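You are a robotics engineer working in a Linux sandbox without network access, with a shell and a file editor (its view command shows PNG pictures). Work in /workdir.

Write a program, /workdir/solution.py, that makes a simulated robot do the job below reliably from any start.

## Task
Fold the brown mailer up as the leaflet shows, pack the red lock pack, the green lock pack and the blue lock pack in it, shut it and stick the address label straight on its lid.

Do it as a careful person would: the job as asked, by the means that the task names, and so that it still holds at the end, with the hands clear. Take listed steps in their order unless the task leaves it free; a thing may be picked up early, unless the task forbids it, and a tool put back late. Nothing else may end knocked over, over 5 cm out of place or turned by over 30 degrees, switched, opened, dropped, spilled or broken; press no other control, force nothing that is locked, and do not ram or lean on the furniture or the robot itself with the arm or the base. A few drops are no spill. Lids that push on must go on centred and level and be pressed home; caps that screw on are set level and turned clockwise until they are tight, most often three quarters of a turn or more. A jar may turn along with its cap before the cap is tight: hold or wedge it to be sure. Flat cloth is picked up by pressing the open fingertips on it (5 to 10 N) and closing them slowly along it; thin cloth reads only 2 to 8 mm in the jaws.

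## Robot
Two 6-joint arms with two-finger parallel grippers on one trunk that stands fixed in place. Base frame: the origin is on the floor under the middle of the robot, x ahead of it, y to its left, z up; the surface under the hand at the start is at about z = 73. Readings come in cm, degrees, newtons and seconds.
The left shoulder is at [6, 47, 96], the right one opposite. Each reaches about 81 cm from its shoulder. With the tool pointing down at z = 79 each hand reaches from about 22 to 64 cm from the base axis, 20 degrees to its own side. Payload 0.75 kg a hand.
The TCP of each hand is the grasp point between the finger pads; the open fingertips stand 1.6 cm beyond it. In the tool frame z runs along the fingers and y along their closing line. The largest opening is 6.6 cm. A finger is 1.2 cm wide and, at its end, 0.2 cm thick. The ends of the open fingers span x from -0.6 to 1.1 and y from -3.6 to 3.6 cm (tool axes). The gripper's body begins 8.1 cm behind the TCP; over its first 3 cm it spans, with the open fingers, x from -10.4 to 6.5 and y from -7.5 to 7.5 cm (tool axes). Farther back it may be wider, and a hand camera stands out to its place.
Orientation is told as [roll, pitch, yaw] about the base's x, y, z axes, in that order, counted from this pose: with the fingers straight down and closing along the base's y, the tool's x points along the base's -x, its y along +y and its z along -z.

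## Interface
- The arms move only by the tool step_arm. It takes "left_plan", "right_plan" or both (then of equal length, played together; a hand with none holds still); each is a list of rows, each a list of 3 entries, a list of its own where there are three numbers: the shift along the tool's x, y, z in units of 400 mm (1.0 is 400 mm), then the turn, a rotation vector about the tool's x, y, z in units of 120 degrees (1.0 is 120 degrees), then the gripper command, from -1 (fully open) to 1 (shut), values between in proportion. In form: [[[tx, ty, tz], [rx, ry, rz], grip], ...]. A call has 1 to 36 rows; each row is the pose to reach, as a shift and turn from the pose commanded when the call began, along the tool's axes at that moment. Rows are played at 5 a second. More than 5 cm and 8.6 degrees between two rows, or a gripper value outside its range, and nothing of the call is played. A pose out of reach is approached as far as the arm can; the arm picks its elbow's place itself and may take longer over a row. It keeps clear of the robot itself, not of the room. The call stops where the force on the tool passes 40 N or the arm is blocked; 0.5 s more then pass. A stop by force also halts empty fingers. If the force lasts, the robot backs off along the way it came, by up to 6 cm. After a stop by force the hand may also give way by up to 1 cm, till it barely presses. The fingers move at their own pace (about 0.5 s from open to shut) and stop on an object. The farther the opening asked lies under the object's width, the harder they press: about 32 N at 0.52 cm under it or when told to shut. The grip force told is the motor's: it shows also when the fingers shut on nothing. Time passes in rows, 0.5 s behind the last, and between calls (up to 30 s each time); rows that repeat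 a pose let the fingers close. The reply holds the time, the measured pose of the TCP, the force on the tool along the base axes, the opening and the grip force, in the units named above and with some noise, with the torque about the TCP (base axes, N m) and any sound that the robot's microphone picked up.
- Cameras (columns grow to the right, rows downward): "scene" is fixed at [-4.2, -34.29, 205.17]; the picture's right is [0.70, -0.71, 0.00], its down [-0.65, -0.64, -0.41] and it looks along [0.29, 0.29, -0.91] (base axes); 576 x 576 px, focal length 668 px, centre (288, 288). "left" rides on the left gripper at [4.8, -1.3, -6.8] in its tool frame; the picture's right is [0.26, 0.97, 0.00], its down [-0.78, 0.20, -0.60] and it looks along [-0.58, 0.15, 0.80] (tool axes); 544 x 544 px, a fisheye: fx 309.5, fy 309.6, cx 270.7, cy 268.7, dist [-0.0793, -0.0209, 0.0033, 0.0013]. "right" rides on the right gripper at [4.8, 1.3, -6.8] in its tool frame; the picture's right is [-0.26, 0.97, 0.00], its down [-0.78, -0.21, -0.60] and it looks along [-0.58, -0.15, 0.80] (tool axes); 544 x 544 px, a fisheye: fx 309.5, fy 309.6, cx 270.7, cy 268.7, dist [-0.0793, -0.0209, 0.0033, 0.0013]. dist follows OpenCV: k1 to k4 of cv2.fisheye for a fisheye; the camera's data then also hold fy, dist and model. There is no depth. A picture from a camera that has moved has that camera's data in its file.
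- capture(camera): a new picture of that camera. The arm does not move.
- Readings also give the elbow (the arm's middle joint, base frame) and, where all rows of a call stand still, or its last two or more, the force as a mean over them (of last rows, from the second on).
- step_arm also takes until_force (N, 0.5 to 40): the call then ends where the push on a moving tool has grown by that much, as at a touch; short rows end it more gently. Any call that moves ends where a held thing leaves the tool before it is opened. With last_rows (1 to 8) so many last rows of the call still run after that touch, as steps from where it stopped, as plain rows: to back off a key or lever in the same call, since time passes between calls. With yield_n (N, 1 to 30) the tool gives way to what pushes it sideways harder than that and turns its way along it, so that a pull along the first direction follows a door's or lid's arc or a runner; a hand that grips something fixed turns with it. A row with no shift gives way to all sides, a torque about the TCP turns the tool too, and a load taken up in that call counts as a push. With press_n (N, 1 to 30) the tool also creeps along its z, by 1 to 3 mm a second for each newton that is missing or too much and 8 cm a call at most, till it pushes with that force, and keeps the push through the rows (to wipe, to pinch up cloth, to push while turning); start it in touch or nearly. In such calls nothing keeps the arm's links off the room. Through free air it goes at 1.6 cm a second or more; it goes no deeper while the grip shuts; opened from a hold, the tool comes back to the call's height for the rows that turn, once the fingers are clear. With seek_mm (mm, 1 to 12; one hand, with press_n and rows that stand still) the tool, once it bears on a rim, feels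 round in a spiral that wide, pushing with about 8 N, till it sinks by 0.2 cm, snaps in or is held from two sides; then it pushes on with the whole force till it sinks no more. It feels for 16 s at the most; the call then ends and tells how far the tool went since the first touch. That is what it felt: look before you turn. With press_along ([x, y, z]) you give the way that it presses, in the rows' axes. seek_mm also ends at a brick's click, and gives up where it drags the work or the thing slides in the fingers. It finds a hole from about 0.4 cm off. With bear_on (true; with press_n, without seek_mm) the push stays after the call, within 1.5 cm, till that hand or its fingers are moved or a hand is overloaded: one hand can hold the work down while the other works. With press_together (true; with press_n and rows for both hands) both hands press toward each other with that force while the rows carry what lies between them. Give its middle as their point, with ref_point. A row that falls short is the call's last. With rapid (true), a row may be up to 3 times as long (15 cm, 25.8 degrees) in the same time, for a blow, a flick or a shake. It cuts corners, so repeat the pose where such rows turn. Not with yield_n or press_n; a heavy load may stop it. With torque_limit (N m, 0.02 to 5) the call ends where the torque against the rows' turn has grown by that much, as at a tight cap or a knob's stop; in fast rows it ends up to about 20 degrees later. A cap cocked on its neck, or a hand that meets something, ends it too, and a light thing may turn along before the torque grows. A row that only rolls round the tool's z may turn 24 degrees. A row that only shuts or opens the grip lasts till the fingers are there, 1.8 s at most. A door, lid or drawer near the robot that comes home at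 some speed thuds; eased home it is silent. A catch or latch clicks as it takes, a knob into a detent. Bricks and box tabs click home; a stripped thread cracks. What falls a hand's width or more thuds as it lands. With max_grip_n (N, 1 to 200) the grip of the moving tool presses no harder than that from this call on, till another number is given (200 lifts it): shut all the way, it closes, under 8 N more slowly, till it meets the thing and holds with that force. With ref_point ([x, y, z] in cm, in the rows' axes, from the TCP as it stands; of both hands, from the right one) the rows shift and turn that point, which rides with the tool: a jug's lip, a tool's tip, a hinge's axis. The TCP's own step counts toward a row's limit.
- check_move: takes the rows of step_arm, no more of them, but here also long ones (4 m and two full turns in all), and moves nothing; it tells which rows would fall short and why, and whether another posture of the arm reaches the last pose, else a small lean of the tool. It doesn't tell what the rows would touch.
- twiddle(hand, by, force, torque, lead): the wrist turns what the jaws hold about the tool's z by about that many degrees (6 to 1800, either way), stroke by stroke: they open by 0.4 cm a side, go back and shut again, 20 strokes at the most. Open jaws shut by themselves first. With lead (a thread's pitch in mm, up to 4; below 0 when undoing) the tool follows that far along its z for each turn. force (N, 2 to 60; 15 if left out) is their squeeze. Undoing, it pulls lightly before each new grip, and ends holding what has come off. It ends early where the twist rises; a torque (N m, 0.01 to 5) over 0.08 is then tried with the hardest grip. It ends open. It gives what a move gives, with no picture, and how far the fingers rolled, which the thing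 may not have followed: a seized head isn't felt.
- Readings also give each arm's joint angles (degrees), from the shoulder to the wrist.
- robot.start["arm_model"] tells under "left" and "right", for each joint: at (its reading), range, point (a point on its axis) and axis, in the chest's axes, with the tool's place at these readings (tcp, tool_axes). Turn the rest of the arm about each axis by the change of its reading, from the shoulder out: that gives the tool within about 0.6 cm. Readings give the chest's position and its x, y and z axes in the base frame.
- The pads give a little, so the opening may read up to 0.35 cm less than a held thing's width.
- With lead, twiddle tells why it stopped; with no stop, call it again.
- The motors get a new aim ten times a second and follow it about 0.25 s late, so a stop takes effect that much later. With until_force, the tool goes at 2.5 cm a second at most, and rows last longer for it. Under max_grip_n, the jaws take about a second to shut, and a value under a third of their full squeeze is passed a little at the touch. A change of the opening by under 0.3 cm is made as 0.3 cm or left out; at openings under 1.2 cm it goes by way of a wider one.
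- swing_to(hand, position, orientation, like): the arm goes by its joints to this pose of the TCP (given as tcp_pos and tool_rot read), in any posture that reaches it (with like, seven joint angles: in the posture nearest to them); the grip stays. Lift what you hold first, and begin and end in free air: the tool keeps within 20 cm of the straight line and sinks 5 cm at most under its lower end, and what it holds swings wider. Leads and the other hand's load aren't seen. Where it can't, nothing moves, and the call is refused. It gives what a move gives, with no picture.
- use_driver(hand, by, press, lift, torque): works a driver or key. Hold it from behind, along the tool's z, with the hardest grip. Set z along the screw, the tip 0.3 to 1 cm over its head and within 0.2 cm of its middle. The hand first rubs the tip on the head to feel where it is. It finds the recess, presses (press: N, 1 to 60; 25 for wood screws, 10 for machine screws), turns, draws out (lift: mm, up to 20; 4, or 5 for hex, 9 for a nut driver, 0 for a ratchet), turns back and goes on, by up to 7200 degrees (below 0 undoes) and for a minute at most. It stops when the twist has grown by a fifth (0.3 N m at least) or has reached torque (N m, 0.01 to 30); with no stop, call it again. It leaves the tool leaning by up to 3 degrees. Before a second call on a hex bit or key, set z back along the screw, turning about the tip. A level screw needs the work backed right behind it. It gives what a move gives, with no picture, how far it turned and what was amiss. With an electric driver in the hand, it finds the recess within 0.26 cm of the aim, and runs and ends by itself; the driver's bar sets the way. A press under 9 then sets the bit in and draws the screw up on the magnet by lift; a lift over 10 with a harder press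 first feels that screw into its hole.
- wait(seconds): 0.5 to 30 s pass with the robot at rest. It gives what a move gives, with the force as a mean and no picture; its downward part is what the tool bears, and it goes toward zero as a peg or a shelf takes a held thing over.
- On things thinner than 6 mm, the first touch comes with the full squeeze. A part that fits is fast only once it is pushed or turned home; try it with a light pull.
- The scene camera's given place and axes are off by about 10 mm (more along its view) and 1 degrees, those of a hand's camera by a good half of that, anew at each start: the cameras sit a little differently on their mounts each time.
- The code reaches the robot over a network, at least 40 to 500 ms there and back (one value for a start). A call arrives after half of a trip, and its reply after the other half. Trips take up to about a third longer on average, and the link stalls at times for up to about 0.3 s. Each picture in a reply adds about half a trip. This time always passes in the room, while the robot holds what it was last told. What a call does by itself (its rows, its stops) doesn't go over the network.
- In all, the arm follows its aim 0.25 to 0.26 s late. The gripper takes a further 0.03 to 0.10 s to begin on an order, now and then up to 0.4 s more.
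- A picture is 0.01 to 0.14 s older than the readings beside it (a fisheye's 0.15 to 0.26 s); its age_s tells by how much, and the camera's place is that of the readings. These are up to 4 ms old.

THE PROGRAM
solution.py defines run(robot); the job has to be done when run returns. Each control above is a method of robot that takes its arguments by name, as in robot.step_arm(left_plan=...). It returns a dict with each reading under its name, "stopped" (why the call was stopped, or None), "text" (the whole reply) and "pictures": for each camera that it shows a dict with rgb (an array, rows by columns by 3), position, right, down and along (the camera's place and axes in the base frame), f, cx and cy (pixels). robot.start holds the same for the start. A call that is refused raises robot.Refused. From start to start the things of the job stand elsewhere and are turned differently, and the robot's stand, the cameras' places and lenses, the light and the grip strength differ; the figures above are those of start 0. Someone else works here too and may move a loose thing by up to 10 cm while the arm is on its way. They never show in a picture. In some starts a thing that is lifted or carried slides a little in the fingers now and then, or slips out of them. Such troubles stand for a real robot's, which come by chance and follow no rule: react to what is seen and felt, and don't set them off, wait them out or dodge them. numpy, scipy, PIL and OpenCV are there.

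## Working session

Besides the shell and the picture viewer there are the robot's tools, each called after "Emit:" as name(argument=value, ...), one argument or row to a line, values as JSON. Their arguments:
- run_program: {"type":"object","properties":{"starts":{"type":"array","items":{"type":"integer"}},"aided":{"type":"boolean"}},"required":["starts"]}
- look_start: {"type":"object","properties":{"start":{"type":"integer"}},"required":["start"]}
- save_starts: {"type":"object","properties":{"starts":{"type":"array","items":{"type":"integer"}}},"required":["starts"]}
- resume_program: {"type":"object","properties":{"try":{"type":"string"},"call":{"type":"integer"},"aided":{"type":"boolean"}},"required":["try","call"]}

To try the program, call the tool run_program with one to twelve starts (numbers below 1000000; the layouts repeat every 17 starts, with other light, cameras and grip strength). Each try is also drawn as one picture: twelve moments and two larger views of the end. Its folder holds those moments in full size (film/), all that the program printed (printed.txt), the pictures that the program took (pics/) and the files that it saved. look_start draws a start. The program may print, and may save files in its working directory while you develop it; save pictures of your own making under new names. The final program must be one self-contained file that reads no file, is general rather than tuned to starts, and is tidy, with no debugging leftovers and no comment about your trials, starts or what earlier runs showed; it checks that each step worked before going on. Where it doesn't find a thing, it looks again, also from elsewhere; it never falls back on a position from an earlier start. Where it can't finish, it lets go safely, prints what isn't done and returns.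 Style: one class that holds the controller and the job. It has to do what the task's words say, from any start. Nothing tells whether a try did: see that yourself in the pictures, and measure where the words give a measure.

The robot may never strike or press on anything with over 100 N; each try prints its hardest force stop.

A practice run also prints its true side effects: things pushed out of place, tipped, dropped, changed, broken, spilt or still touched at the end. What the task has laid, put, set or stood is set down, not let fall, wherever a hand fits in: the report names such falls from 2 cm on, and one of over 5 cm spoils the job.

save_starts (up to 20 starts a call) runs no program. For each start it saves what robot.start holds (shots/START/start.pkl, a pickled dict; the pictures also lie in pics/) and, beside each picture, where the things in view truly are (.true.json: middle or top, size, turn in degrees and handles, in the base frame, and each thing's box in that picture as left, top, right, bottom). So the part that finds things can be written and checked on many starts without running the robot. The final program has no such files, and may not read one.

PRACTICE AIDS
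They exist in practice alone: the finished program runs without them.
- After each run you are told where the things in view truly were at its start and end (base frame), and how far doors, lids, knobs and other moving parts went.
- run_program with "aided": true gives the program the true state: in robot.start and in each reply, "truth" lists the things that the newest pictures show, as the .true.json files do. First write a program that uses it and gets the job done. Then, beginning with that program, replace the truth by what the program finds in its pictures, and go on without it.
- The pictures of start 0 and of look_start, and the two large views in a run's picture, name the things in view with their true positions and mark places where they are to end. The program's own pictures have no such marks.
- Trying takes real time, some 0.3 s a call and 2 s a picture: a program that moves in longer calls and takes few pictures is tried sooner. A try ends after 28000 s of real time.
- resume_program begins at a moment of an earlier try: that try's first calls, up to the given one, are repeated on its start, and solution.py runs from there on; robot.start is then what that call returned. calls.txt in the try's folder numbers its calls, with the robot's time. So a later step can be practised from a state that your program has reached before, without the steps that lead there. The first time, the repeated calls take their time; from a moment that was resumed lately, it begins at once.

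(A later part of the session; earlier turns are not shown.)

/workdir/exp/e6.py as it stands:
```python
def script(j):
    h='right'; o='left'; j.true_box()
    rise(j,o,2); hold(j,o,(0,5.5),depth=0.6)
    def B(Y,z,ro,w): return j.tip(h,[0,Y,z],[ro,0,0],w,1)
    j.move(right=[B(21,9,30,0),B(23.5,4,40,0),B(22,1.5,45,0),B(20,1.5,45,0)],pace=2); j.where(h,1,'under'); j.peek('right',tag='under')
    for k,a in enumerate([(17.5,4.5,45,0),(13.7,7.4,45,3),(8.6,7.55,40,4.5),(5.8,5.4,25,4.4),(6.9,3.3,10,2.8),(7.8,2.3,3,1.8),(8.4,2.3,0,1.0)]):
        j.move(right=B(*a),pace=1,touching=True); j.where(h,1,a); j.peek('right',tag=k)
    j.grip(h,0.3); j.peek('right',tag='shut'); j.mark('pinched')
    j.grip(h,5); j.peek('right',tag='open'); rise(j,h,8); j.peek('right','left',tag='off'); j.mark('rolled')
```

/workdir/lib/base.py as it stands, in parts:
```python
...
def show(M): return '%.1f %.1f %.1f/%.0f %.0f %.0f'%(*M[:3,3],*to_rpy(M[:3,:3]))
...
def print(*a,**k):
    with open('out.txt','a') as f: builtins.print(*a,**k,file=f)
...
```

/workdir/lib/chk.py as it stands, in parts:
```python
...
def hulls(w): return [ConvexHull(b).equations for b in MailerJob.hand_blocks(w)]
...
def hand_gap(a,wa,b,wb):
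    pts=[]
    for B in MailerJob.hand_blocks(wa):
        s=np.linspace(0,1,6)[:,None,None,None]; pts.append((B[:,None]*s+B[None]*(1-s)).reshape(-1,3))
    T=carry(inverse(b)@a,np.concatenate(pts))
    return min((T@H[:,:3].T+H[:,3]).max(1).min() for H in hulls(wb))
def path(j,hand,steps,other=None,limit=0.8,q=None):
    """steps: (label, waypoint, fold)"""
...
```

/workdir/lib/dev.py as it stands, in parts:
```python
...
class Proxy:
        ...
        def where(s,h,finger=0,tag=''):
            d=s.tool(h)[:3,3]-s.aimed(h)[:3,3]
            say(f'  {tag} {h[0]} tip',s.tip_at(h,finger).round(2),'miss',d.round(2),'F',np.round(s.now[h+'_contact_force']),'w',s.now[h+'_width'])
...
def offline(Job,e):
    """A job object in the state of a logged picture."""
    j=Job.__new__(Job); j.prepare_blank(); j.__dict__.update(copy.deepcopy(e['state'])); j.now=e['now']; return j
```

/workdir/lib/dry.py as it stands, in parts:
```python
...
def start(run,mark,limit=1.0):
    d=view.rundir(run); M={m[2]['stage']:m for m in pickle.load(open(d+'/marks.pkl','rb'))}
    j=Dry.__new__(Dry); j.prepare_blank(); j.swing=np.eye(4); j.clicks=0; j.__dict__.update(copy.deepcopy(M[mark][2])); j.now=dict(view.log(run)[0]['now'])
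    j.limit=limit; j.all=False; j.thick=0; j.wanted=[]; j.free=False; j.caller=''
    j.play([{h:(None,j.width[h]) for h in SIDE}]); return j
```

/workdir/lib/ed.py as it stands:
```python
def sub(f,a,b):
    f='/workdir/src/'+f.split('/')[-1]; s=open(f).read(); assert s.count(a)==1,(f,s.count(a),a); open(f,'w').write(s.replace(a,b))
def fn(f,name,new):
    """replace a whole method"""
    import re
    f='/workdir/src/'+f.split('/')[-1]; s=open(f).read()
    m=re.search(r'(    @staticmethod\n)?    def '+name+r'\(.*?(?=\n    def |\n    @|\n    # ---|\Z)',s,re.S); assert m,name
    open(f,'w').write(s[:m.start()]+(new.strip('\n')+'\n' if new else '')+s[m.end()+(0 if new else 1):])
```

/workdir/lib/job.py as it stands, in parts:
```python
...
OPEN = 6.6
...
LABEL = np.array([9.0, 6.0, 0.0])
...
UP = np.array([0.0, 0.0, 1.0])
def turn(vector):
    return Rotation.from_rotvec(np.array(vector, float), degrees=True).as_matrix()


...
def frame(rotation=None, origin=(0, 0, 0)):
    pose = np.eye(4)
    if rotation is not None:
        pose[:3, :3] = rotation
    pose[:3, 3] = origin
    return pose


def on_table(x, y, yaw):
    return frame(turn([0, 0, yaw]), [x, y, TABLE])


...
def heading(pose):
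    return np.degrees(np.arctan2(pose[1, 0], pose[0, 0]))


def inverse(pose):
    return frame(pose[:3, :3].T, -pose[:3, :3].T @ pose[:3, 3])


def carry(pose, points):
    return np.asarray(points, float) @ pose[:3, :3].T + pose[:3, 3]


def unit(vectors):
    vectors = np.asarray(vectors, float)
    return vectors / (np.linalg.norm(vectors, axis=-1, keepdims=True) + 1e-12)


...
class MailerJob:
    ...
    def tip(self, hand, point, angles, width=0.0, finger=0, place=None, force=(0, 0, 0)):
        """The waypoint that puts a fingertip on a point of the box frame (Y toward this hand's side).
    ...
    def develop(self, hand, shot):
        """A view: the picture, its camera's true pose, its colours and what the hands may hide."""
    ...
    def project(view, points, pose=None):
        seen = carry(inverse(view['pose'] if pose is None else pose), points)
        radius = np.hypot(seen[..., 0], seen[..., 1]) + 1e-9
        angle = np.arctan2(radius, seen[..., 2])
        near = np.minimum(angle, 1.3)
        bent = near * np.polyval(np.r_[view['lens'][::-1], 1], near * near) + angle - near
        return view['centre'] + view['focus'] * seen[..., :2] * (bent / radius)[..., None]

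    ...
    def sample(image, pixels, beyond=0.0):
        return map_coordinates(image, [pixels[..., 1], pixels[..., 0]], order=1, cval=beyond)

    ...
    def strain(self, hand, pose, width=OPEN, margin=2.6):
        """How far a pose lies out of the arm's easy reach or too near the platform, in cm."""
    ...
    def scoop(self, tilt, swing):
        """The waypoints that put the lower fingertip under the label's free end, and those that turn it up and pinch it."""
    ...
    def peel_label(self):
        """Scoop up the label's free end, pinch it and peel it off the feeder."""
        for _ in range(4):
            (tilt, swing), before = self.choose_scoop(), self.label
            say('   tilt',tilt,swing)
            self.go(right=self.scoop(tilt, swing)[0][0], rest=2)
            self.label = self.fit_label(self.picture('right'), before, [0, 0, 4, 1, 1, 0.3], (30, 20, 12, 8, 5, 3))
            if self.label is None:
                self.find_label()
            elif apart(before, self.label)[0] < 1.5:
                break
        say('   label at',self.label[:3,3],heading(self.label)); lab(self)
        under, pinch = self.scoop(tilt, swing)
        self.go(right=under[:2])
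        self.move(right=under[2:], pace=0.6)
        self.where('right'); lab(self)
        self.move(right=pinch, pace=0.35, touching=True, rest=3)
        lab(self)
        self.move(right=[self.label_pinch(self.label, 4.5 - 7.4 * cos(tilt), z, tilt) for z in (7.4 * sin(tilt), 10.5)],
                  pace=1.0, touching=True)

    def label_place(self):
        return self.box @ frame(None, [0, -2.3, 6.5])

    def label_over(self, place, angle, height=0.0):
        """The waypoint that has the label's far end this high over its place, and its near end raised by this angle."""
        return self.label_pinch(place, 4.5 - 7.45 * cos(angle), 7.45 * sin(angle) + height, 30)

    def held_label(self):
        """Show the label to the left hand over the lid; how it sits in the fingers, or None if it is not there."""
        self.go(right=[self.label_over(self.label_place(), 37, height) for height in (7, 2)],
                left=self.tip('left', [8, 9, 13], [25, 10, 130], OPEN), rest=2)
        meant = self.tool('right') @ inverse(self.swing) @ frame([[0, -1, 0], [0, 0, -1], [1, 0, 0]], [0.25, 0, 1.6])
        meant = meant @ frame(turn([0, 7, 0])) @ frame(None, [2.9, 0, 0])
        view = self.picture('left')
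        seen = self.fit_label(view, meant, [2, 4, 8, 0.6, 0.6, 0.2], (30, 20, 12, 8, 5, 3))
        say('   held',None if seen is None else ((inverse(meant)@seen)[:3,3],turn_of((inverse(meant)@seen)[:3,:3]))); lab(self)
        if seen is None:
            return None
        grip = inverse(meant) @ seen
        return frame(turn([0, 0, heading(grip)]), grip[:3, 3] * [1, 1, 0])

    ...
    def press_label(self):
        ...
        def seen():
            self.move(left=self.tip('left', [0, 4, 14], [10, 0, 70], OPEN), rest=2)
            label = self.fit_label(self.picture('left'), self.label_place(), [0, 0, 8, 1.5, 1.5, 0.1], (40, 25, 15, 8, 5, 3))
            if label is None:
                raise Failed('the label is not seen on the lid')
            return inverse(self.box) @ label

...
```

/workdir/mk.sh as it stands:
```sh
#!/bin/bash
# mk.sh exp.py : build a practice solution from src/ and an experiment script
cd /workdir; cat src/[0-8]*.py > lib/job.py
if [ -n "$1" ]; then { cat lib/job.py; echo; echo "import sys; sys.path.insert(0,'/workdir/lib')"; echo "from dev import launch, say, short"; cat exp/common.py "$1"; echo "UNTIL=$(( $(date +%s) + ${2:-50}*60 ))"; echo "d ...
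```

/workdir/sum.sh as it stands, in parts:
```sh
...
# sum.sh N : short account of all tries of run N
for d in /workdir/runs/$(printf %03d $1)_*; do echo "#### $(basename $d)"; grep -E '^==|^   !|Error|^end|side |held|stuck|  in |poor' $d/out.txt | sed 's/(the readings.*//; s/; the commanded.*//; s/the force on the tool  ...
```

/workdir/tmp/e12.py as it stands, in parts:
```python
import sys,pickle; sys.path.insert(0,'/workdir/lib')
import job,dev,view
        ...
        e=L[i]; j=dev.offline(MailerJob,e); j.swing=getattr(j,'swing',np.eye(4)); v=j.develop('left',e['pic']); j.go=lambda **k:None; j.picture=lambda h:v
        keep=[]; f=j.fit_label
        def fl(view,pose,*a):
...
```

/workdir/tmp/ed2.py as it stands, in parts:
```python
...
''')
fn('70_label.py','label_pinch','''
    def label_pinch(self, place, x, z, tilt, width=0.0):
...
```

View /workdir/tmp/a.png

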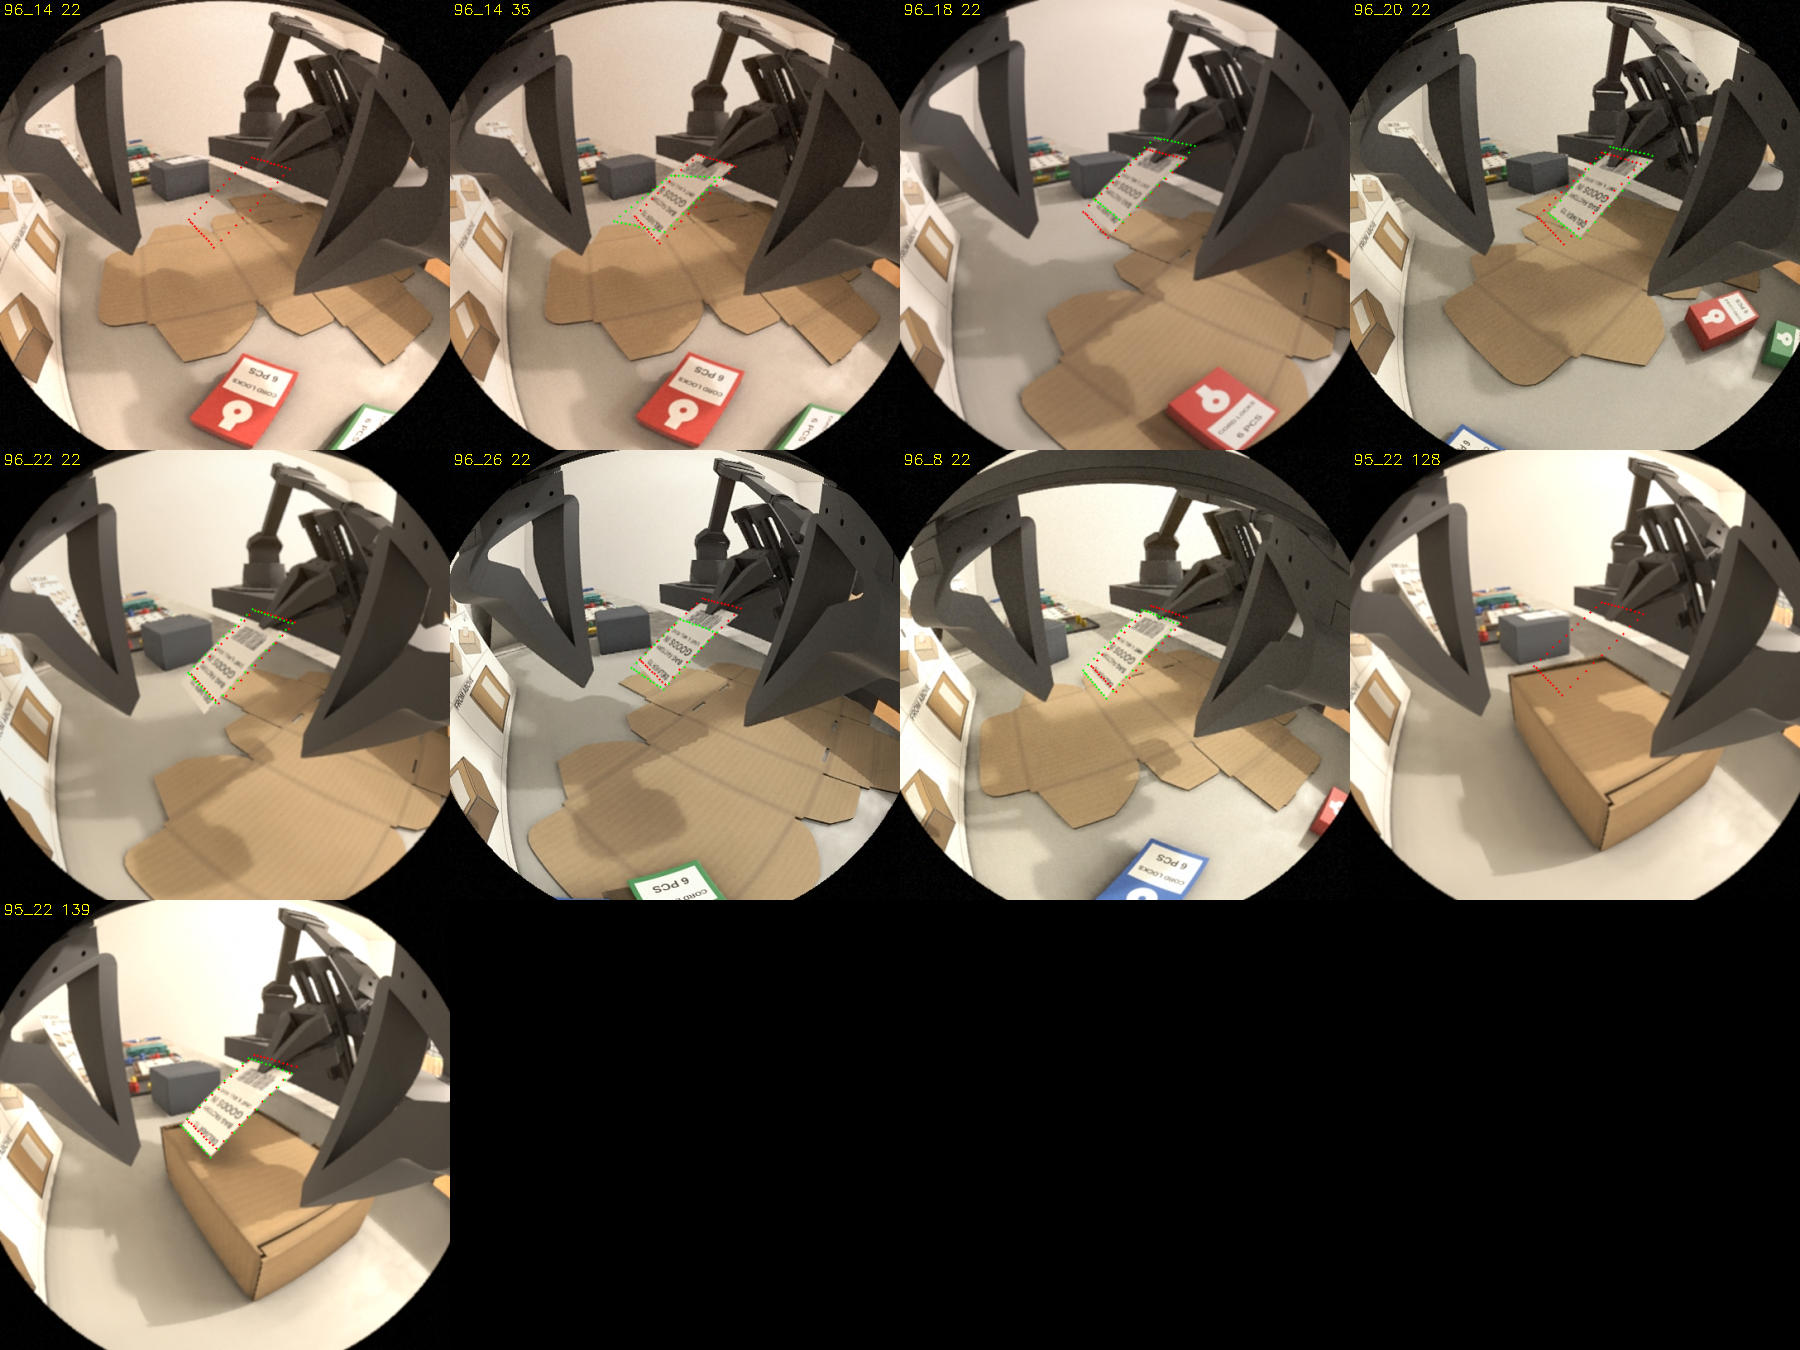

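```bash
cd /workdir; python3 - <<'EOF'
import sys; sys.path.insert(0,'/workdir/lib')
from ed import *
fn('25_things.py','fit_label','''
    def fit_label(self, view, pose, spread):
        """Fit the label's pose to its edges (spread: how unsure its turn and shift are); None if they don't show."""
        ends = LABEL / 2 * [[1, 1, 0], [-1, 1, 0], [-1, -1, 0], [1, -1, 0], [1, 1, 0]]
        rim = np.concatenate([np.linspace(a, b, 17)[1:-1] for a, b in zip(ends, ends[1:])])
        outward = np.repeat([[0, 1, 0], [-1, 0, 0], [0, -1, 0], [1, 0, 0]], 15, 0)
        unprinted = cv2.morphologyEx(view['light'], cv2.MORPH_CLOSE, np.ones((9, 9), np.uint8))
        white = np.where(view['hidden'] > 0.5, np.nan, unprinted - 0.7 * view['card'])

        def moved(x):
            return pose @ frame(turn(x[:3] * spread[:3]), x[3:] * spread[3:])

        def contrast(x):
            points = carry(moved(x), rim + np.array([-0.8, -0.35, 0.35])[:, None, None] * outward)
            deep, inner, outer = self.sample(white, self.project(view, points), np.nan)
            return np.nansum(np.clip(np.minimum(deep, inner) - outer, -0.3, 0.3))

        def misses(x):
            miss = ((self.project(view, carry(moved(x), rim)) - edge) * normal).sum(1)
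            return np.r_[miss * found / scale, x]

        spread, shifts = np.array(spread, float), np.linspace(-2, 2, 13)
        x = max((np.array([0, 0, yaw, a, b, 0]) for yaw in np.linspace(-2, 2, 7) for a in shifts for b in shifts), key=contrast)
        for reach in (12, 8, 5, 3):
            pixels, ahead, beside = (self.project(view, carry(moved(x), rim + 0.1 * step))
                                     for step in (0, np.cross(UP, outward), outward))
            normal = unit(ahead - pixels)[:, ::-1] * [1, -1]
            normal *= np.sign(((beside - pixels) * normal).sum(1))[:, None]
            steps = np.arange(-reach - 3, reach + 3.1, 0.5)
            line = self.sample(white, pixels[:, None] + steps[:, None] * normal[:, None], np.nan)
            drop = np.nan_to_num(np.minimum(line[:, :-12] - line[:, 12:], line[:, 3:-9] - line[:, 9:-3]))
            drop *= line[:, :-12] > np.percentile(np.nan_to_num(line[:, 0]), 75) - 0.45
            best = (drop * (1 - 0.4 * (steps[6:-6] / reach) ** 2)).argmax(1)
            edge, found = pixels + steps[6:-6][best][:, None] * normal, drop[np.arange(len(rim)), best] > 0.08
            scale = max(1.0, reach / 4)
            x = least_squares(misses, x, loss='cauchy').x
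        good = (found & (np.abs(misses(x)[:-6]) < 1.5)).reshape(4, 15).sum(1)
        return moved(x) if good.sum() >= 22 and min(good[0], good[2], max(good[1], good[3])) >= 4 else None
''')
sub('70_label.py',"[0, 0, 4, 1, 1, 0.3], (30, 20, 12, 8, 5, 3))","[0, 0, 4, 1, 1, 0.3])")
sub('70_label.py',"[2, 4, 8, 0.6, 0.6, 0.2], (30, 20, 12, 8, 5, 3))","[1, 2, 6, 0.9, 0.7, 0.1])")
sub('70_label.py',"[0, 0, 8, 1.5, 1.5, 0.1], (40, 25, 15, 8, 5, 3))","[0, 0, 8, 1.5, 1.5, 0.1])")
EOF
./mk.sh; python3 tmp/e12.py; cat > tmp/e13.py <<'EOF'
import sys,pickle,glob,time; sys.path.insert(0,'/workdir/lib')
import job,dev,view
from job import *
np.set_printoptions(precision=2,suppress=True)
job.say=lambda *a:None; job.lab=lambda j:None
for r in ('96_14','96_18','96_20','96_22','96_26','96_8','95_22'):
    L=view.log(r)
    for i,e in enumerate(L):
        if e['cam']=='scene': continue
        t=[t for t in e['truth'] or [] if t['name']=='address label']
        if not t or t[0]['tilt']>3: continue
        t=t[0]; T=frame(turn([0,0,t['yaw']+90]),t['centre']); j=dev.offline(MailerJob,e); 
        if 'left' not in j.grey or not j.offset['left'].any(): continue
        v=j.develop(e['cam'],e['pic']); d=np.linalg.norm(v['pose'][:3,3]-T[:3,3])
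        if d>28 or v['pose'][2,3]-T[2,3]<7 or (e['cam']=='right' and e['now']['right_width']<1) or unit(carry(inverse(v['pose']),T[:3,3]))[2]<0.7: continue
        t0=time.time(); o=j.fit_label(v,T@frame(turn([0,0,4]),[1.0,-0.8,0]),[0,0,4,1,1,0.3])
        print(r,i,e['cam'],round(d),None if o is None else ((inverse(T)@o)[:3,3],round(heading(inverse(T)@o),1)),round(time.time()-t0,2))
EOF
python3 tmp/e13.py | sed 's/np.float64//; s/array//'
```

```text
96_14 22 None
96_14 35 (array([ 0.22, -0.71]), np.float64(1.4))
96_18 22 None
96_20 22 (array([-1.07,  0.73]), np.float64(2.1))
96_22 22 (array([ 1.31, -0.42]), np.float64(-1.6))
96_26 22 (array([0.48, 0.08]), np.float64(-0.8))
96_8 22 (array([ 0.96, -0.52]), np.float64(-0.4))
95_22 128 None
95_22 139 (array([0.72, 0.03]), np.float64(0.3))
96_14 10 right 26 (([0.51, 0.36, 0.43]), (0.5)) 0.09
96_14 11 right 26 (([0.5 , 0.38, 0.47]), (0.5)) 0.09
96_14 13 right 15 (([0.29, 0.17, 0.27]), (0.7)) 0.09
96_14 14 right 15 (([0.28, 0.17, 0.28]), (0.7)) 0.09
96_14 16 right 10 (([0.36, 0.18, 0.26]), (0.7)) 0.1
96_14 25 right 25 (([0.46, 0.37, 0.33]), (0.9)) 0.09
96_14 26 right 15 (([0.33, 0.16, 0.15]), (-0.1)) 0.09
96_14 27 right 15 (([0.34, 0.16, 0.15]), (-0.0)) 0.09
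96_14 29 right 10 (([0.41, 0.21, 0.23]), (0.3)) 0.09
96_18 10 right 25 (([0.  , 0.02, 0.7 ]), (0.3)) 0.09
96_18 11 right 25 (([0.01, 0.02, 0.69]), (0.2)) 0.09
96_18 13 right 15 (([-0.04, -0.11,  0.63]), (0.5)) 0.1
96_18 14 right 15 (([-0.03, -0.1 ,  0.63]), (0.6)) 0.1
96_18 16 right 10 (([ 0.04, -0.07,  0.51]), (0.6)) 0.1
96_20 13 right 15 (([ 0.43, -0.31,  0.21]), (0.7)) 0.09
96_20 14 right 15 (([ 0.36, -0.23,  0.21]), (0.9)) 0.09
96_22 10 right 24 (([-0.38, -0.03,  0.64]), (-0.9)) 0.09
96_22 11 right 24 (([-0.38, -0.01,  0.71]), (-0.8)) 0.09
96_22 13 right 17 (([-0.6 , -0.12,  0.55]), (-0.5)) 0.09
96_22 14 right 17 (([-0.6 , -0.13,  0.55]), (-0.4)) 0.09
96_22 16 right 12 (([-0.26, -0.12,  0.38]), (-0.6)) 0.1
96_26 10 right 24 (([-0.03, -0.37,  0.57]), (-0.2)) 0.09
96_26 11 right 24 (([-0.02, -0.37,  0.57]), (-0.2)) 0.09
96_26 13 right 15 (([-0.27, -0.44,  0.61]), (-0.1)) 0.1
96_26 14 right 15 (([-0.26, -0.44,  0.6 ]), (-0.0)) 0.1
96_8 10 right 28 (([ 0.32, -0.06,  0.39]), (-0.3)) 0.09
96_8 11 right 28 (([ 0.32, -0.06,  0.41]), (-0.3)) 0.09
96_8 13 right 17 (([ 0.22, -0.4 ,  0.49]), (-0.3)) 0.09
96_8 14 right 17 (([ 0.22, -0.39,  0.29]), (-0.4)) 0.1
96_8 16 right 12 (([ 0.55, -0.35,  0.07]), (-0.3)) 0.09
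95_22 12 right 24 (([-0.41, -0.06,  0.68]), (-0.9)) 0.09
95_22 121 right 15 (([-0.44, -0.2 ,  0.44]), (-0.5)) 0.09
95_22 122 right 15 (([-0.43, -0.2 ,  0.44]), (-0.4)) 0.1
95_22 124 right 11 (([-0.33, -0.17,  0.37]), (-0.5)) 0.1
95_22 131 right 24 (([-0.39, -0.14,  0.65]), (-0.7)) 0.09
95_22 132 right 15 (([-0.35, -0.26,  0.41]), (-0.9)) 0.09
95_22 133 right 15 (([-0.35, -0.26,  0.41]), (-0.9)) 0.09
95_22 135 right 11 (([-0.28, -0.25,  0.37]), (-1.0)) 0.1
95_22 143 left 23 (([ 0.24,  0.54, -0.27]), (0.0)) 0.1
95_22 144 right 18 (([-0.58, -0.31,  0.5 ]), (0.3)) 0.1
95_22 145 left 14 (([ 0.18, -0.  ,  0.11]), (-0.4)) 0.1
95_22 146 left 19 (([0.15, 0.11, 0.4 ]), (-1.1)) 0.09
95_22 147 left 19 (([0.04, 0.14, 0.44]), (-1.3)) 0.09
95_22 149 left 19 (([0.07, 0.12, 0.4 ]), (-1.0)) 0.09
```

View /workdir/tmp/a.png

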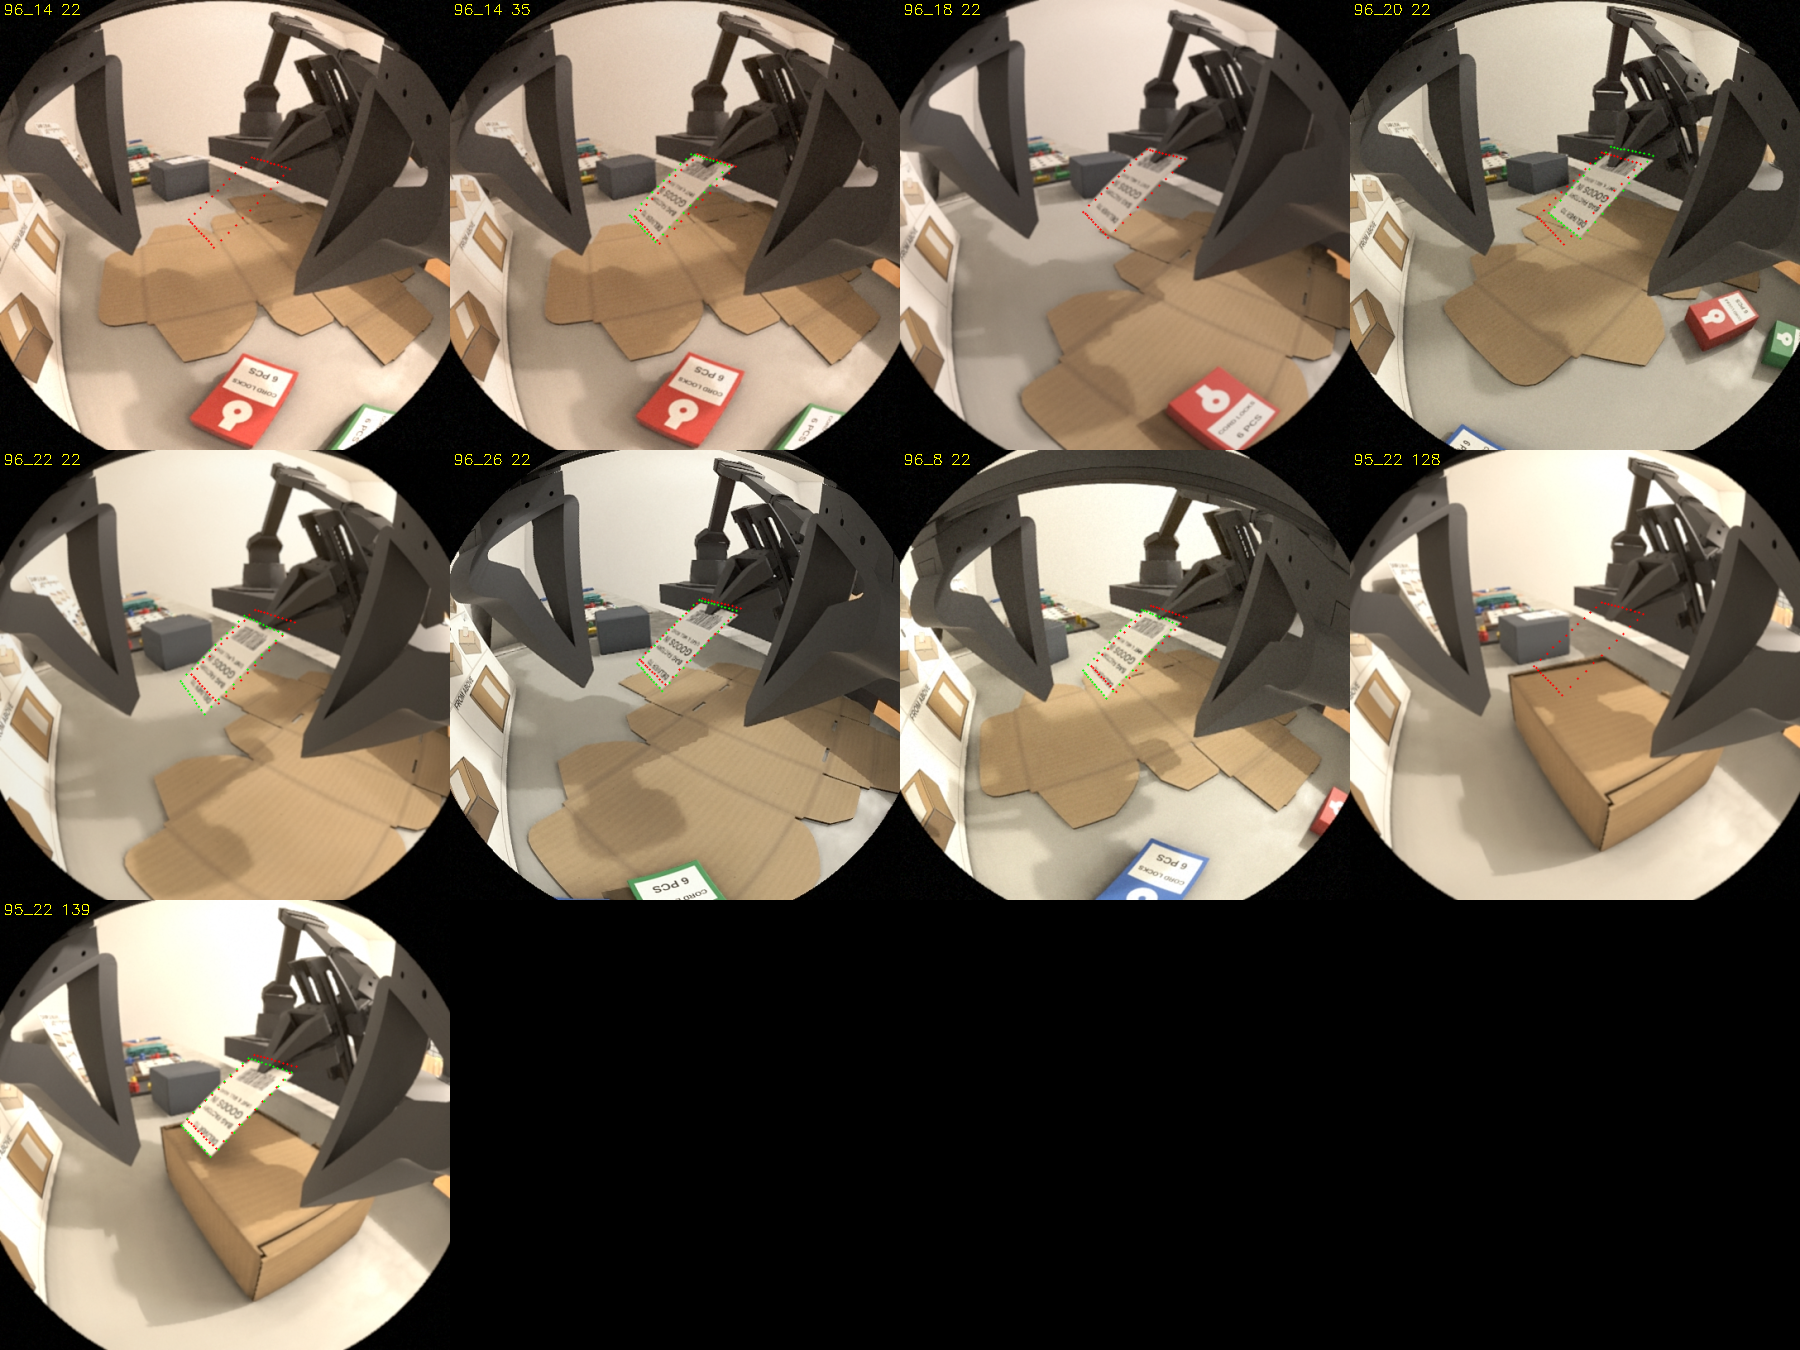

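```bash
cd /workdir; cat > tmp/e14.py <<'EOF'
import sys,json,glob; sys.path.insert(0,'/workdir/lib')
import dry
from dry import *
j=dry.start('95_22','shut'); j.box=on_table(39.5,j.line,0); j.fold.update(lid=91,tuck=89)
j.label=on_table(40,-35,0)
for pt,an in (([8,9,13],[25,10,130]),([7,6,15],[15,10,130]),([7,4,16],[10,12,140]),([6,3,17],[10,15,150]),([4,6,17],[15,10,110]),([6,5,17],[12,12,120])):
    P=j.tip('left',pt,an,OPEN)[0]; C=inverse(j.box)@P@j.mount['left']
    lab=frame(None,[4.5,-2.3,8.5])@frame(turn([0,37,0]))@frame(None,[-4.5,0,0])
    K=carry(lab,[[4.5,3,0],[4.5,-3,0],[0,3,0],[0,-3,0],[-4.5,3,0],[-4.5,-3,0]]); r=K-C[:3,3]; hit=C[:3,3]+r*((6.5-C[2,3])/r[:,2:])
    ang=np.degrees(np.arccos(unit(carry(inverse(C),K))[:,2]))
    T=inverse(j.box)@P; px=carry(inverse(T),K)
    gaps=[]
    for sw in (-12,0,24):
        j.scoop(56,sw); gaps.append(min(hand_gap(P,OPEN,j.label_over(j.label_place(),37,h)[0],0) for h in (2,7)))
    print(pt,an,'cam',C[:3,3].round(),'hit',hit[:4,:2].round(1).tolist(),'ang',ang.round(),'gaps',np.round(gaps,1),'strain',round(j.strain('left',P),1),'lab gap',round(min((px@H[:,:3].T+H[:,3]).max(1).min() for H in hulls(OPEN)),1))
EOF
python3 tmp/e14.py
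```

```text
[8, 9, 13] [25, 10, 130] cam [11. 16. 18.] hit [[3.1, -2.5], [3.1, -9.7], [-6.0, -9.5], [-6.0, -19.5]] ang [ 4.  8.  9. 10. 21. 18.] gaps [6.8 6.2 4.2] strain 0.0 lab gap 8.1
[7, 6, 15] [15, 10, 130] cam [10. 12. 22.] hit [[3.6, -1.1], [3.6, -8.0], [-3.4, -4.5], [-3.4, -13.3]] ang [10.  8.  9.  8. 21. 18.] gaps [5.  4.1 3.1] strain 0.0 lab gap 7.6
[7, 4, 16] [10, 12, 140] cam [11.  9. 23.] hit [[3.5, -0.5], [3.5, -7.3], [-3.3, -2.7], [-3.3, -11.1]] ang [15. 12.  9.  6. 18. 15.] gaps [4.1 3.4 3.1] strain 1.3 lab gap 6.6
[6, 3, 17] [10, 15, 150] cam [11.  8. 24.] hit [[3.6, -0.2], [3.6, -7.0], [-3.1, -1.9], [-3.1, -10.2]] ang [22. 19. 11.  8. 13.  9.] gaps [3. 3. 3.] strain 1.7 lab gap 7.2
[4, 6, 17] [15, 10, 110] cam [ 6. 13. 24.] hit [[4.3, -0.9], [4.3, -7.7], [-0.9, -3.8], [-0.9, -12.1]] ang [16.  8. 10.  3. 18. 14.] gaps [4.1 4.1 3.5] strain 0.0 lab gap 7.0
[6, 5, 17] [12, 12, 120] cam [ 9. 11. 24.] hit [[3.9, -0.7], [3.9, -7.4], [-2.1, -3.2], [-2.1, -11.4]] ang [16.  8. 12.  4. 20. 15.] gaps [4.7 4.5 4.1] strain 0.0 lab gap 7.5
```

```bash
cd /workdir; sed -n '/== pack/,/== stick_label/p' runs/095_start22/out.txt | sed 's/np.float64//g; s/array//g' | cut -c1-200 | head -90; echo; for d in runs/095_*; do echo $d; grep -A12 '== pack' $d/out.txt | grep -B1 -A1 ' r tip' | head -4 | cut -c1-200; done; cat tmp/e6.py
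```

```text
== pack @373 t=814.8 12:14
  pic83 pinched: Lwing 8, lid -26, Ltop 81, Lback ear 90, back 89, Linner 98, Louter 90, Rtop 80 | box 31.5 1.8 73.1 1.0 tilt 0
  pic84 upright: Lwing 9, lid -2, Ltop 81, Lback ear 90, Linner 98, Louter 90, back 91, front 90 | box 31.4 1.9 73.2 1.0 tilt 0
   l tip [ 5.86  6.57 12.88] miss [-0.05  0.06 -0.05] F [ 6. -6.  4.] w 0.21
  pic85 : tuck 47, Lwing 3, lid 13, Ltop 81, Lback ear 90, Linner 98, Louter 90, back 91, Rtop 80 | box 31.4 2.4 73.2 -7.0 tilt 0
   r tip [ 3.6   0.31 18.09] miss [ 1.66 -0.31  1.73] F [ 2. -1. 16.] w 0.0
  look86 [31.7  1.8] -0.9 err [-0.1 -0.5 -0.9] good 212/278 tuck 55/22 lid 3/2
  pic87 : Lwing 10, Rwing 20, lid 1, Ltop 81, tuck 22, Lback ear 90, Rtop 80, Linner 98, Louter 90, Rback ear 90 | box 31.7 2.3 73.1 -1.0 tilt 0
  pic88 : Rwing 109, Lwing 10, lid 1, Rtop 80, Ltop 81, tuck 22, Rback ear 90, Lback ear 90, Rinner 99, Linner 98 | box 31.7 2.3 73.1 0.0 tilt 0
  pic89 : Rwing 172, Lwing 9, tuck 22, Ltop 81, Rtop 80, Lback ear 90, Rback ear 90, Rinner 99, back 91 | box 31.8 2.3 73.1 1.0 tilt 0
   r tip [ 5.67  4.03 12.83] miss [-0.23  0.18 -0.11] F [-7. -3.  2.] w 0.72
  pic90 : Rwing 172, Lwing 36, tuck 22, Rtop 80, Ltop 81, Rback ear 90, Rinner 99, back 91, Router 90 | box 31.8 2.4 73.2 0.0 tilt 0
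  pic91 : Rwing 172, Lwing 119, tuck 22, Ltop 81, Rtop 80, Lback ear 90, Rback ear 90, Linner 98, Rinner 99 | box 31.8 2.4 73.2 0.0 tilt 0
  pic92 : Rwing 172, Lwing 172, lid -1, tuck 22, Rtop 80, Ltop 81, Rback ear 90, Lback ear 90, back 91, Rinner 99 | box 32.0 2.4 73.2 -1.0 tilt 0
   l tip [ 5.9   4.33 12.67] miss [-0.    0.12 -0.27] F [-8.  6.  3.] w 0.82
  look94 [32.7  2.3] -1.8 err [-0.  -0.2 -0.8] good 543/627 lid -2/-2 tuck 23/22 Lwing 84/86 Rwing 102/104
== crease_lid @410 t=880.9 12:16
  pic95 : tuck 22, lid 62, Rwing 103, front 90, Lwing 88, Rtop 80, Ltop 81, Rinner 99, back 91, Router 90 | box 28.7 2.6 73.1 -4.0 tilt 0
   r tip [-7.61 -0.27 11.96] miss [-0.23  0.28  0.14] F [-1.  2.  6.] w 0.0
  pic96 : lid 32, back 91, Rwing 103, Rtop 80, Rinner 99, Lwing 88, Router 90, Ltop 81, Linner 98, tuck 22 | box 23.6 3.2 73.1 -1.0 tilt 0
   r tip [-2.84  0.12  7.19] miss [ 0.42 -0.13  0.02] F [ 2. -1.  5.] w 0.0
   poor look 0.19607843137254902
  look98 [23.7  3.2] -0.9 err [ 0.2  0.  -0.9] good 260/359 lid 33/31 tuck 23/22
   l tip [ 3.67  0.09 10.78] miss [ 0.27  0.13 -0.23] F [1. 1. 3.] w 6.59
   l tip [6.67 0.15 4.69] miss [ 0.27  0.13 -0.23] F [1. 1. 3.] w 6.59
   ?425 {'r platform': 1.5}
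   r tip [-5.63 -0.11 10.65] miss [-0.48  0.12 -0.  ] F [-4. -0.  5.] w 0.0
  pic99 : tuck 96, lid 36, back 90, front 90, Lwing 88, Rwing 103, Ltop 81, Linner 98, Louter 90, Rtop 80, Rinner 99 | box 24.1 3.4 73.3 0.0 tilt 1
   ?427 {'r platform': 1.2}
   r tip [-4.82 -0.21 12.85] miss [-1.14  0.25 -0.24] F [-6. -1. -7.] w 0.0
  pic100 : tuck 93, lid 24, back 90, Lwing 88, Rwing 103, Ltop 81, front 90, Linner 98, Louter 90, Rtop 80, Rinner 99 | box 24.0 3.5 73.1 0.0 tilt 0
  35.70332207911057 r tip [-3.38 -0.19 11.94] miss [-0.56  0.21 -0.15] F [-3.  2.  3.] w 0.0
   l tip [ 4.73  0.36 11.36] miss [1.52 0.47 0.47] F [14. -4. -3.] w 6.59
  pic101 : tuck 112, lid 20, back 90, Rwing 103, Lwing 88, front 90, Ltop 81, Rtop 80, Linner 98, Louter 90 | box 23.6 3.4 73.1 1.0 tilt 0
   ?431 {'r platform': 0.8}
  60 r tip [-4.36 -0.1   8.38] miss [0.07 0.1  0.29] F [-4. -2.  7.] w 0.0
   l tip [ 3.31  0.14 10.56] miss [1.68 0.25 1.15] F [10. -1.  7.] w 6.38
  pic102 : tuck 115, lid 40, back 90, front 90, Rwing 103, Lwing 88, Rtop 80, Ltop 81, Rinner 99, Linner 98, Louter 90 | box 23.7 3.3 73.2 1.0 tilt 1
   !433 [926.9] right hand out of reach, approached as far as the arm can: row 1 (row 1: the arm would meet the robot's body; short by 0.4 cm and 1.0 degrees)
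   ?433 {'r platform': 0.9}
  68 r tip [-4.35 -0.1   8.36] miss [0. 0. 0.] F [-4. -4.  6.] w 0.0
   l tip [ 3.36  0.1  10.46] miss [0. 0. 0.] F [10. -3.  8.] w 6.19
  pic103 : tuck 115, lid 41, back 90, front 90, Rwing 103, Lwing 88, Rtop 80, Ltop 81, Rinner 99, Linner 98, Router 90 | box 23.7 3.3 73.2 1.0 tilt 0
   ?435 {'r platform': 3.0}
  pic104 : tuck 112, lid 40, back 91, front 90, Rwing 103, Lwing 88, Ltop 81, Rtop 80, Linner 98, Rinner 99, Louter 90 | box 23.8 3.1 73.1 2.0 tilt 0
   ?437 {'r platform': 0.0}
   r tip [-2.95  1.32  4.99] miss [ 0.35 -1.26 -1.7 ] F [1. 2. 4.] w 0.0
  pic105 : lid 47, front 90, Lwing 88, tuck 90, Ltop 81, back 91, Linner 98, Rwing 103, Louter 90, Rtop 80 | box 29.1 5.1 73.1 15.0 tilt 0
  look107 [29.   5.1] 18.5 err [ 0.  -0.  -0.5] good 365/495 lid 31/30
  look109 [29.   5.1] 18.6 err [ 0.  -0.  -0.4] good 372/500 lid 31/30 tuck 45/57
   l tip [ 3.94 -0.21 11.35] miss [ 0.24 -0.06  0.19] F [ 3. -1. -3.] w 6.48
   l tip [ 6.37 -0.03  5.14] miss [ 0.24 -0.06  0.19] F [ 3. -1. -3.] w 6.48
   r tip [-4.16  0.31 11.16] miss [ 0.83 -0.06  0.15] F [ -6. -10.   4.] w 0.0
  pic110 : tuck 115, lid 32, back 91, Rwing 103, Lwing 88, front 90, Ltop 81, Rtop 80, Linner 98, Louter 90 | box 28.9 5.1 73.1 18.0 tilt 0
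   r tip [-3.15  0.17 13.32] miss [ 0.31 -0.07 -0.09] F [ -7. -10.   1.] w 0.0
  pic111 : tuck 114, lid 28, back 90, Rwing 103, Lwing 88, Ltop 81, Linner 98, Rtop 80, Louter 90, front 90 | box 28.8 5.1 73.1 19.0 tilt 0
  33.65813599003669 r tip [-3.06 -0.38 12.29] miss [-0.54  0.22 -0.11] F [ 1. 11.  1.] w 0.0
   l tip [ 4.02 -0.12 10.9 ] miss [ 0.51  0.15 -0.15] F [13. -3. -7.] w 6.5
  pic112 : tuck 115, lid 38, back 90, Lwing 88, Rwing 103, front 90, Ltop 81, Linner 98, Louter 90, Rtop 80 | box 28.8 5.1 73.7 19.0 tilt 5
  60 r tip [-4.4   0.08  8.11] miss [ 0.05 -0.07  0.01] F [ 1. 12. -4.] w 0.0
   l tip [2.56 0.05 9.6 ] miss [0.72 0.42 0.14] F [10. -4. -5.] w 6.19
  pic113 : tuck 115, lid 56, back 90, front 90, Rwing 103, Lwing 88, Ltop 81, Rtop 80, Linner 98, Louter 90 | box 29.5 5.4 73.1 20.0 tilt 0
   ?459 {'r platform': 0.7}
  68 r tip [-4.48  0.22  6.51] miss [ 0.15 -0.17 -0.18] F [-2. -0.  4.] w 0.0
   l tip [2.18 0.1  9.1 ] miss [0.68 0.44 0.28] F [10. -3. -2.] w 5.99
  pic114 : tuck 115, lid 64, front 90, back 91, Rwing 103, Lwing 88, Ltop 81, Rtop 80, Linner 98, Louter 90 | box 29.5 5.5 73.1 20.0 tilt 0
   ?461 {'r platform': 0.5}
  pic115 : tuck 104, lid 68, back 91, front 90, Lwing 89, Ltop 81, Rwing 103, Linner 98, Louter 90, Rtop 80 | box 28.8 5.3 73.1 20.0 tilt 0
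   r tip [-3.08  0.48  6.35] miss [ 0.36 -0.38 -0.35] F [ 1.  0. 12.] w 0.0
  pic116 : lid 91, tuck 88, front 89, Rwing 103, Rtop 80, Router 90, back 91, Ltop 81, Lwing 89, Linner 98 | box 28.4 5.5 73.1 20.0 tilt 0
  look118 [28.5  5.5] 20.0 err [ 0.1 -0.  -0. ] good 422/467 lid 87/91
== shut @471 t=976.0 12:19
  look120 [39.4 -0.6] 4.8 err  good 311/384
   tilt 76 0.24
   label at [ 33.5  -34.08  80.96] 8.487844890375356
  pic123 : Ltop 81, Louter 90, Lwing 89, Linner 98, lid 92, back 91 | box 28.4 5.5 73.1 20.0 tilt 0
   label [33.9, -33.8, 80.5] -81.0 0 [80.4, 80.6] 6.57 lid [39.5, -0.4, 79.2] 91.5
   r tip [-9.69 32.76  7.33] miss [-0.05  0.16  0.01] F [-5. -3.  1.] w 6.57
  pic125 : Ltop 81, Louter 90, Lwing 89, Linner 98, lid 92, Rtop 80, Router 90, back 91 | box 28.4 5.5 73.1 20.0 tilt 0
   label [33.9, -33.8, 80.5] -81.0 0 [80.4, 80.6] 6.57 lid [39.5, -0.4, 79.2] 91.5
  pic127 : Ltop 81, Louter 90, Lwing 89, lid 92, back 91, Rtop 80 | box 28.4 5.5 73.1 20.0 tilt 0
   label [35.5, -33.5, 80.5] -81.0 0 [80.5, 80.6] 0.0 lid [39.5, -0.4, 79.2] 91.5
   held None
  pic130 : lid 92, Rtop 80, Ltop 81, front 89, tuck 88, Rwing 103, Rinner 99, Rfront ear 90, Lwing 89, Router 90, Linner 98, Louter 90, back 91 | box 39.4 -0.4 73.1 6.0 tilt 0
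   label [35.5, -33.5, 80.5] -81.0 0 [80.5, 80.6] 0.0 lid [39.5, -0.4, 79.2] 91.5
   tilt 76 0.24
   label at [ 35.18 -33.82  80.95] 8.044087392596591
  pic134 : Ltop 81, Lwing 89, Linner 98, Louter 90, back 91, lid 92, front 89, Rwing 103, Rtop 80 | box 39.4 -0.4 73.1 6.0 tilt 0
   label [35.5, -33.5, 80.5] -81.0 0 [80.5, 80.6] 6.59 lid [39.5, -0.4, 79.2] 91.5
   r tip [-7.93 32.73  7.29] miss [ 0.02  0.08 -0.02] F [-6. -2.  3.] w 6.59

runs/095_start1
runs/095_start11
runs/095_start14
runs/095_start15
runs/095_start19
  pic81 : tuck 110, Lwing 8, lid 2, Ltop 81, Lback ear 90, Linner 98, Louter 90, back 91, Rtop 81 | box 31.4 1.3 73.2 -1.0 tilt 0
   r tip [ 2.14 -0.06 16.82] miss [0.24 0.04 0.49] F [1. 1. 6.] w 0.0
  look82 [31.5  0.9] -0.0 err [ 0.  -0.5 -0. ] good 221/298 tuck 62/59 lid 3/0
--
runs/095_start22
  pic85 : tuck 47, Lwing 3, lid 13, Ltop 81, Lback ear 90, Linner 98, Louter 90, back 91, Rtop 80 | box 31.4 2.4 73.2 -7.0 tilt 0
   r tip [ 3.6   0.31 18.09] miss [ 1.66 -0.31  1.73] F [ 2. -1. 16.] w 0.0
  look86 [31.7  1.8] -0.9 err [-0.1 -0.5 -0.9] good 212/278 tuck 55/22 lid 3/2
--
runs/095_start23
runs/095_start26
runs/095_start29
  pic78 : tuck 113, Lwing 8, lid 3, Ltop 81, Lback ear 90, Linner 99, Louter 90, back 91, Lfront ear 90 | box 30.7 1.9 73.1 -3.0 tilt 0
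   r tip [ 2.48  0.01 16.87] miss [ 0.57 -0.02  0.53] F [1. 4. 7.] w 0.0
  look79 [31.1  1.6] -2.3 err [ 0.3 -0.4 -0.3] good 216/278 tuck 60/60 lid 2/0
--
runs/095_start3
runs/095_start7
runs/095_start8
import sys,glob; sys.path.insert(0,'/workdir/lib')
import view,pickle,numpy as np
from job import *
for d in sorted(glob.glob('/workdir/runs/09[45]*')):
    r=d[-11:].split('/')[-1]; L=pickle.load(open(d+'/log.pkl','rb')); last={}; out=[]
    M={m[2]['stage']:m[2] for m in pickle.load(open(d+'/marks.pkl','rb'))}
    if 'clear_table' not in M: continue
    for i,e in enumerate(L):
        if e['tag'] in (None,'survey'): 
            for t in e['truth'] or []:
                if 'pack' in t['name']: last[t['name'][0]]=t['centre']
            base=dict(last); continue
        if e['tag']=='fold_right_side': break
        for t in e['truth'] or []:
            if 'pack' in t['name']:
                k=t['name'][0]
                if np.linalg.norm(np.subtract(t['centre'],last[k]))>0.4: out.append(f"{i}:{e['tag']} {k}{t['centre']}"); last[k]=t['centre']
    S=M['survey']
    print(d.split('/')[-1],'leftmost %.1f'%S['leftmost'],'box',S['box'][:2,3].round(0),round(heading(S['box'])),{k[0]:(*p[:2,3].round(0).astype(int).tolist(),round(heading(p))) for k,p in S['packs'].items()},'->',{k[0]:(*p[:3,3].round(0).astype(int).tolist(),round(heading(p))) for k,p in M['clear_table']['packs'].items()},*out[:4])
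```

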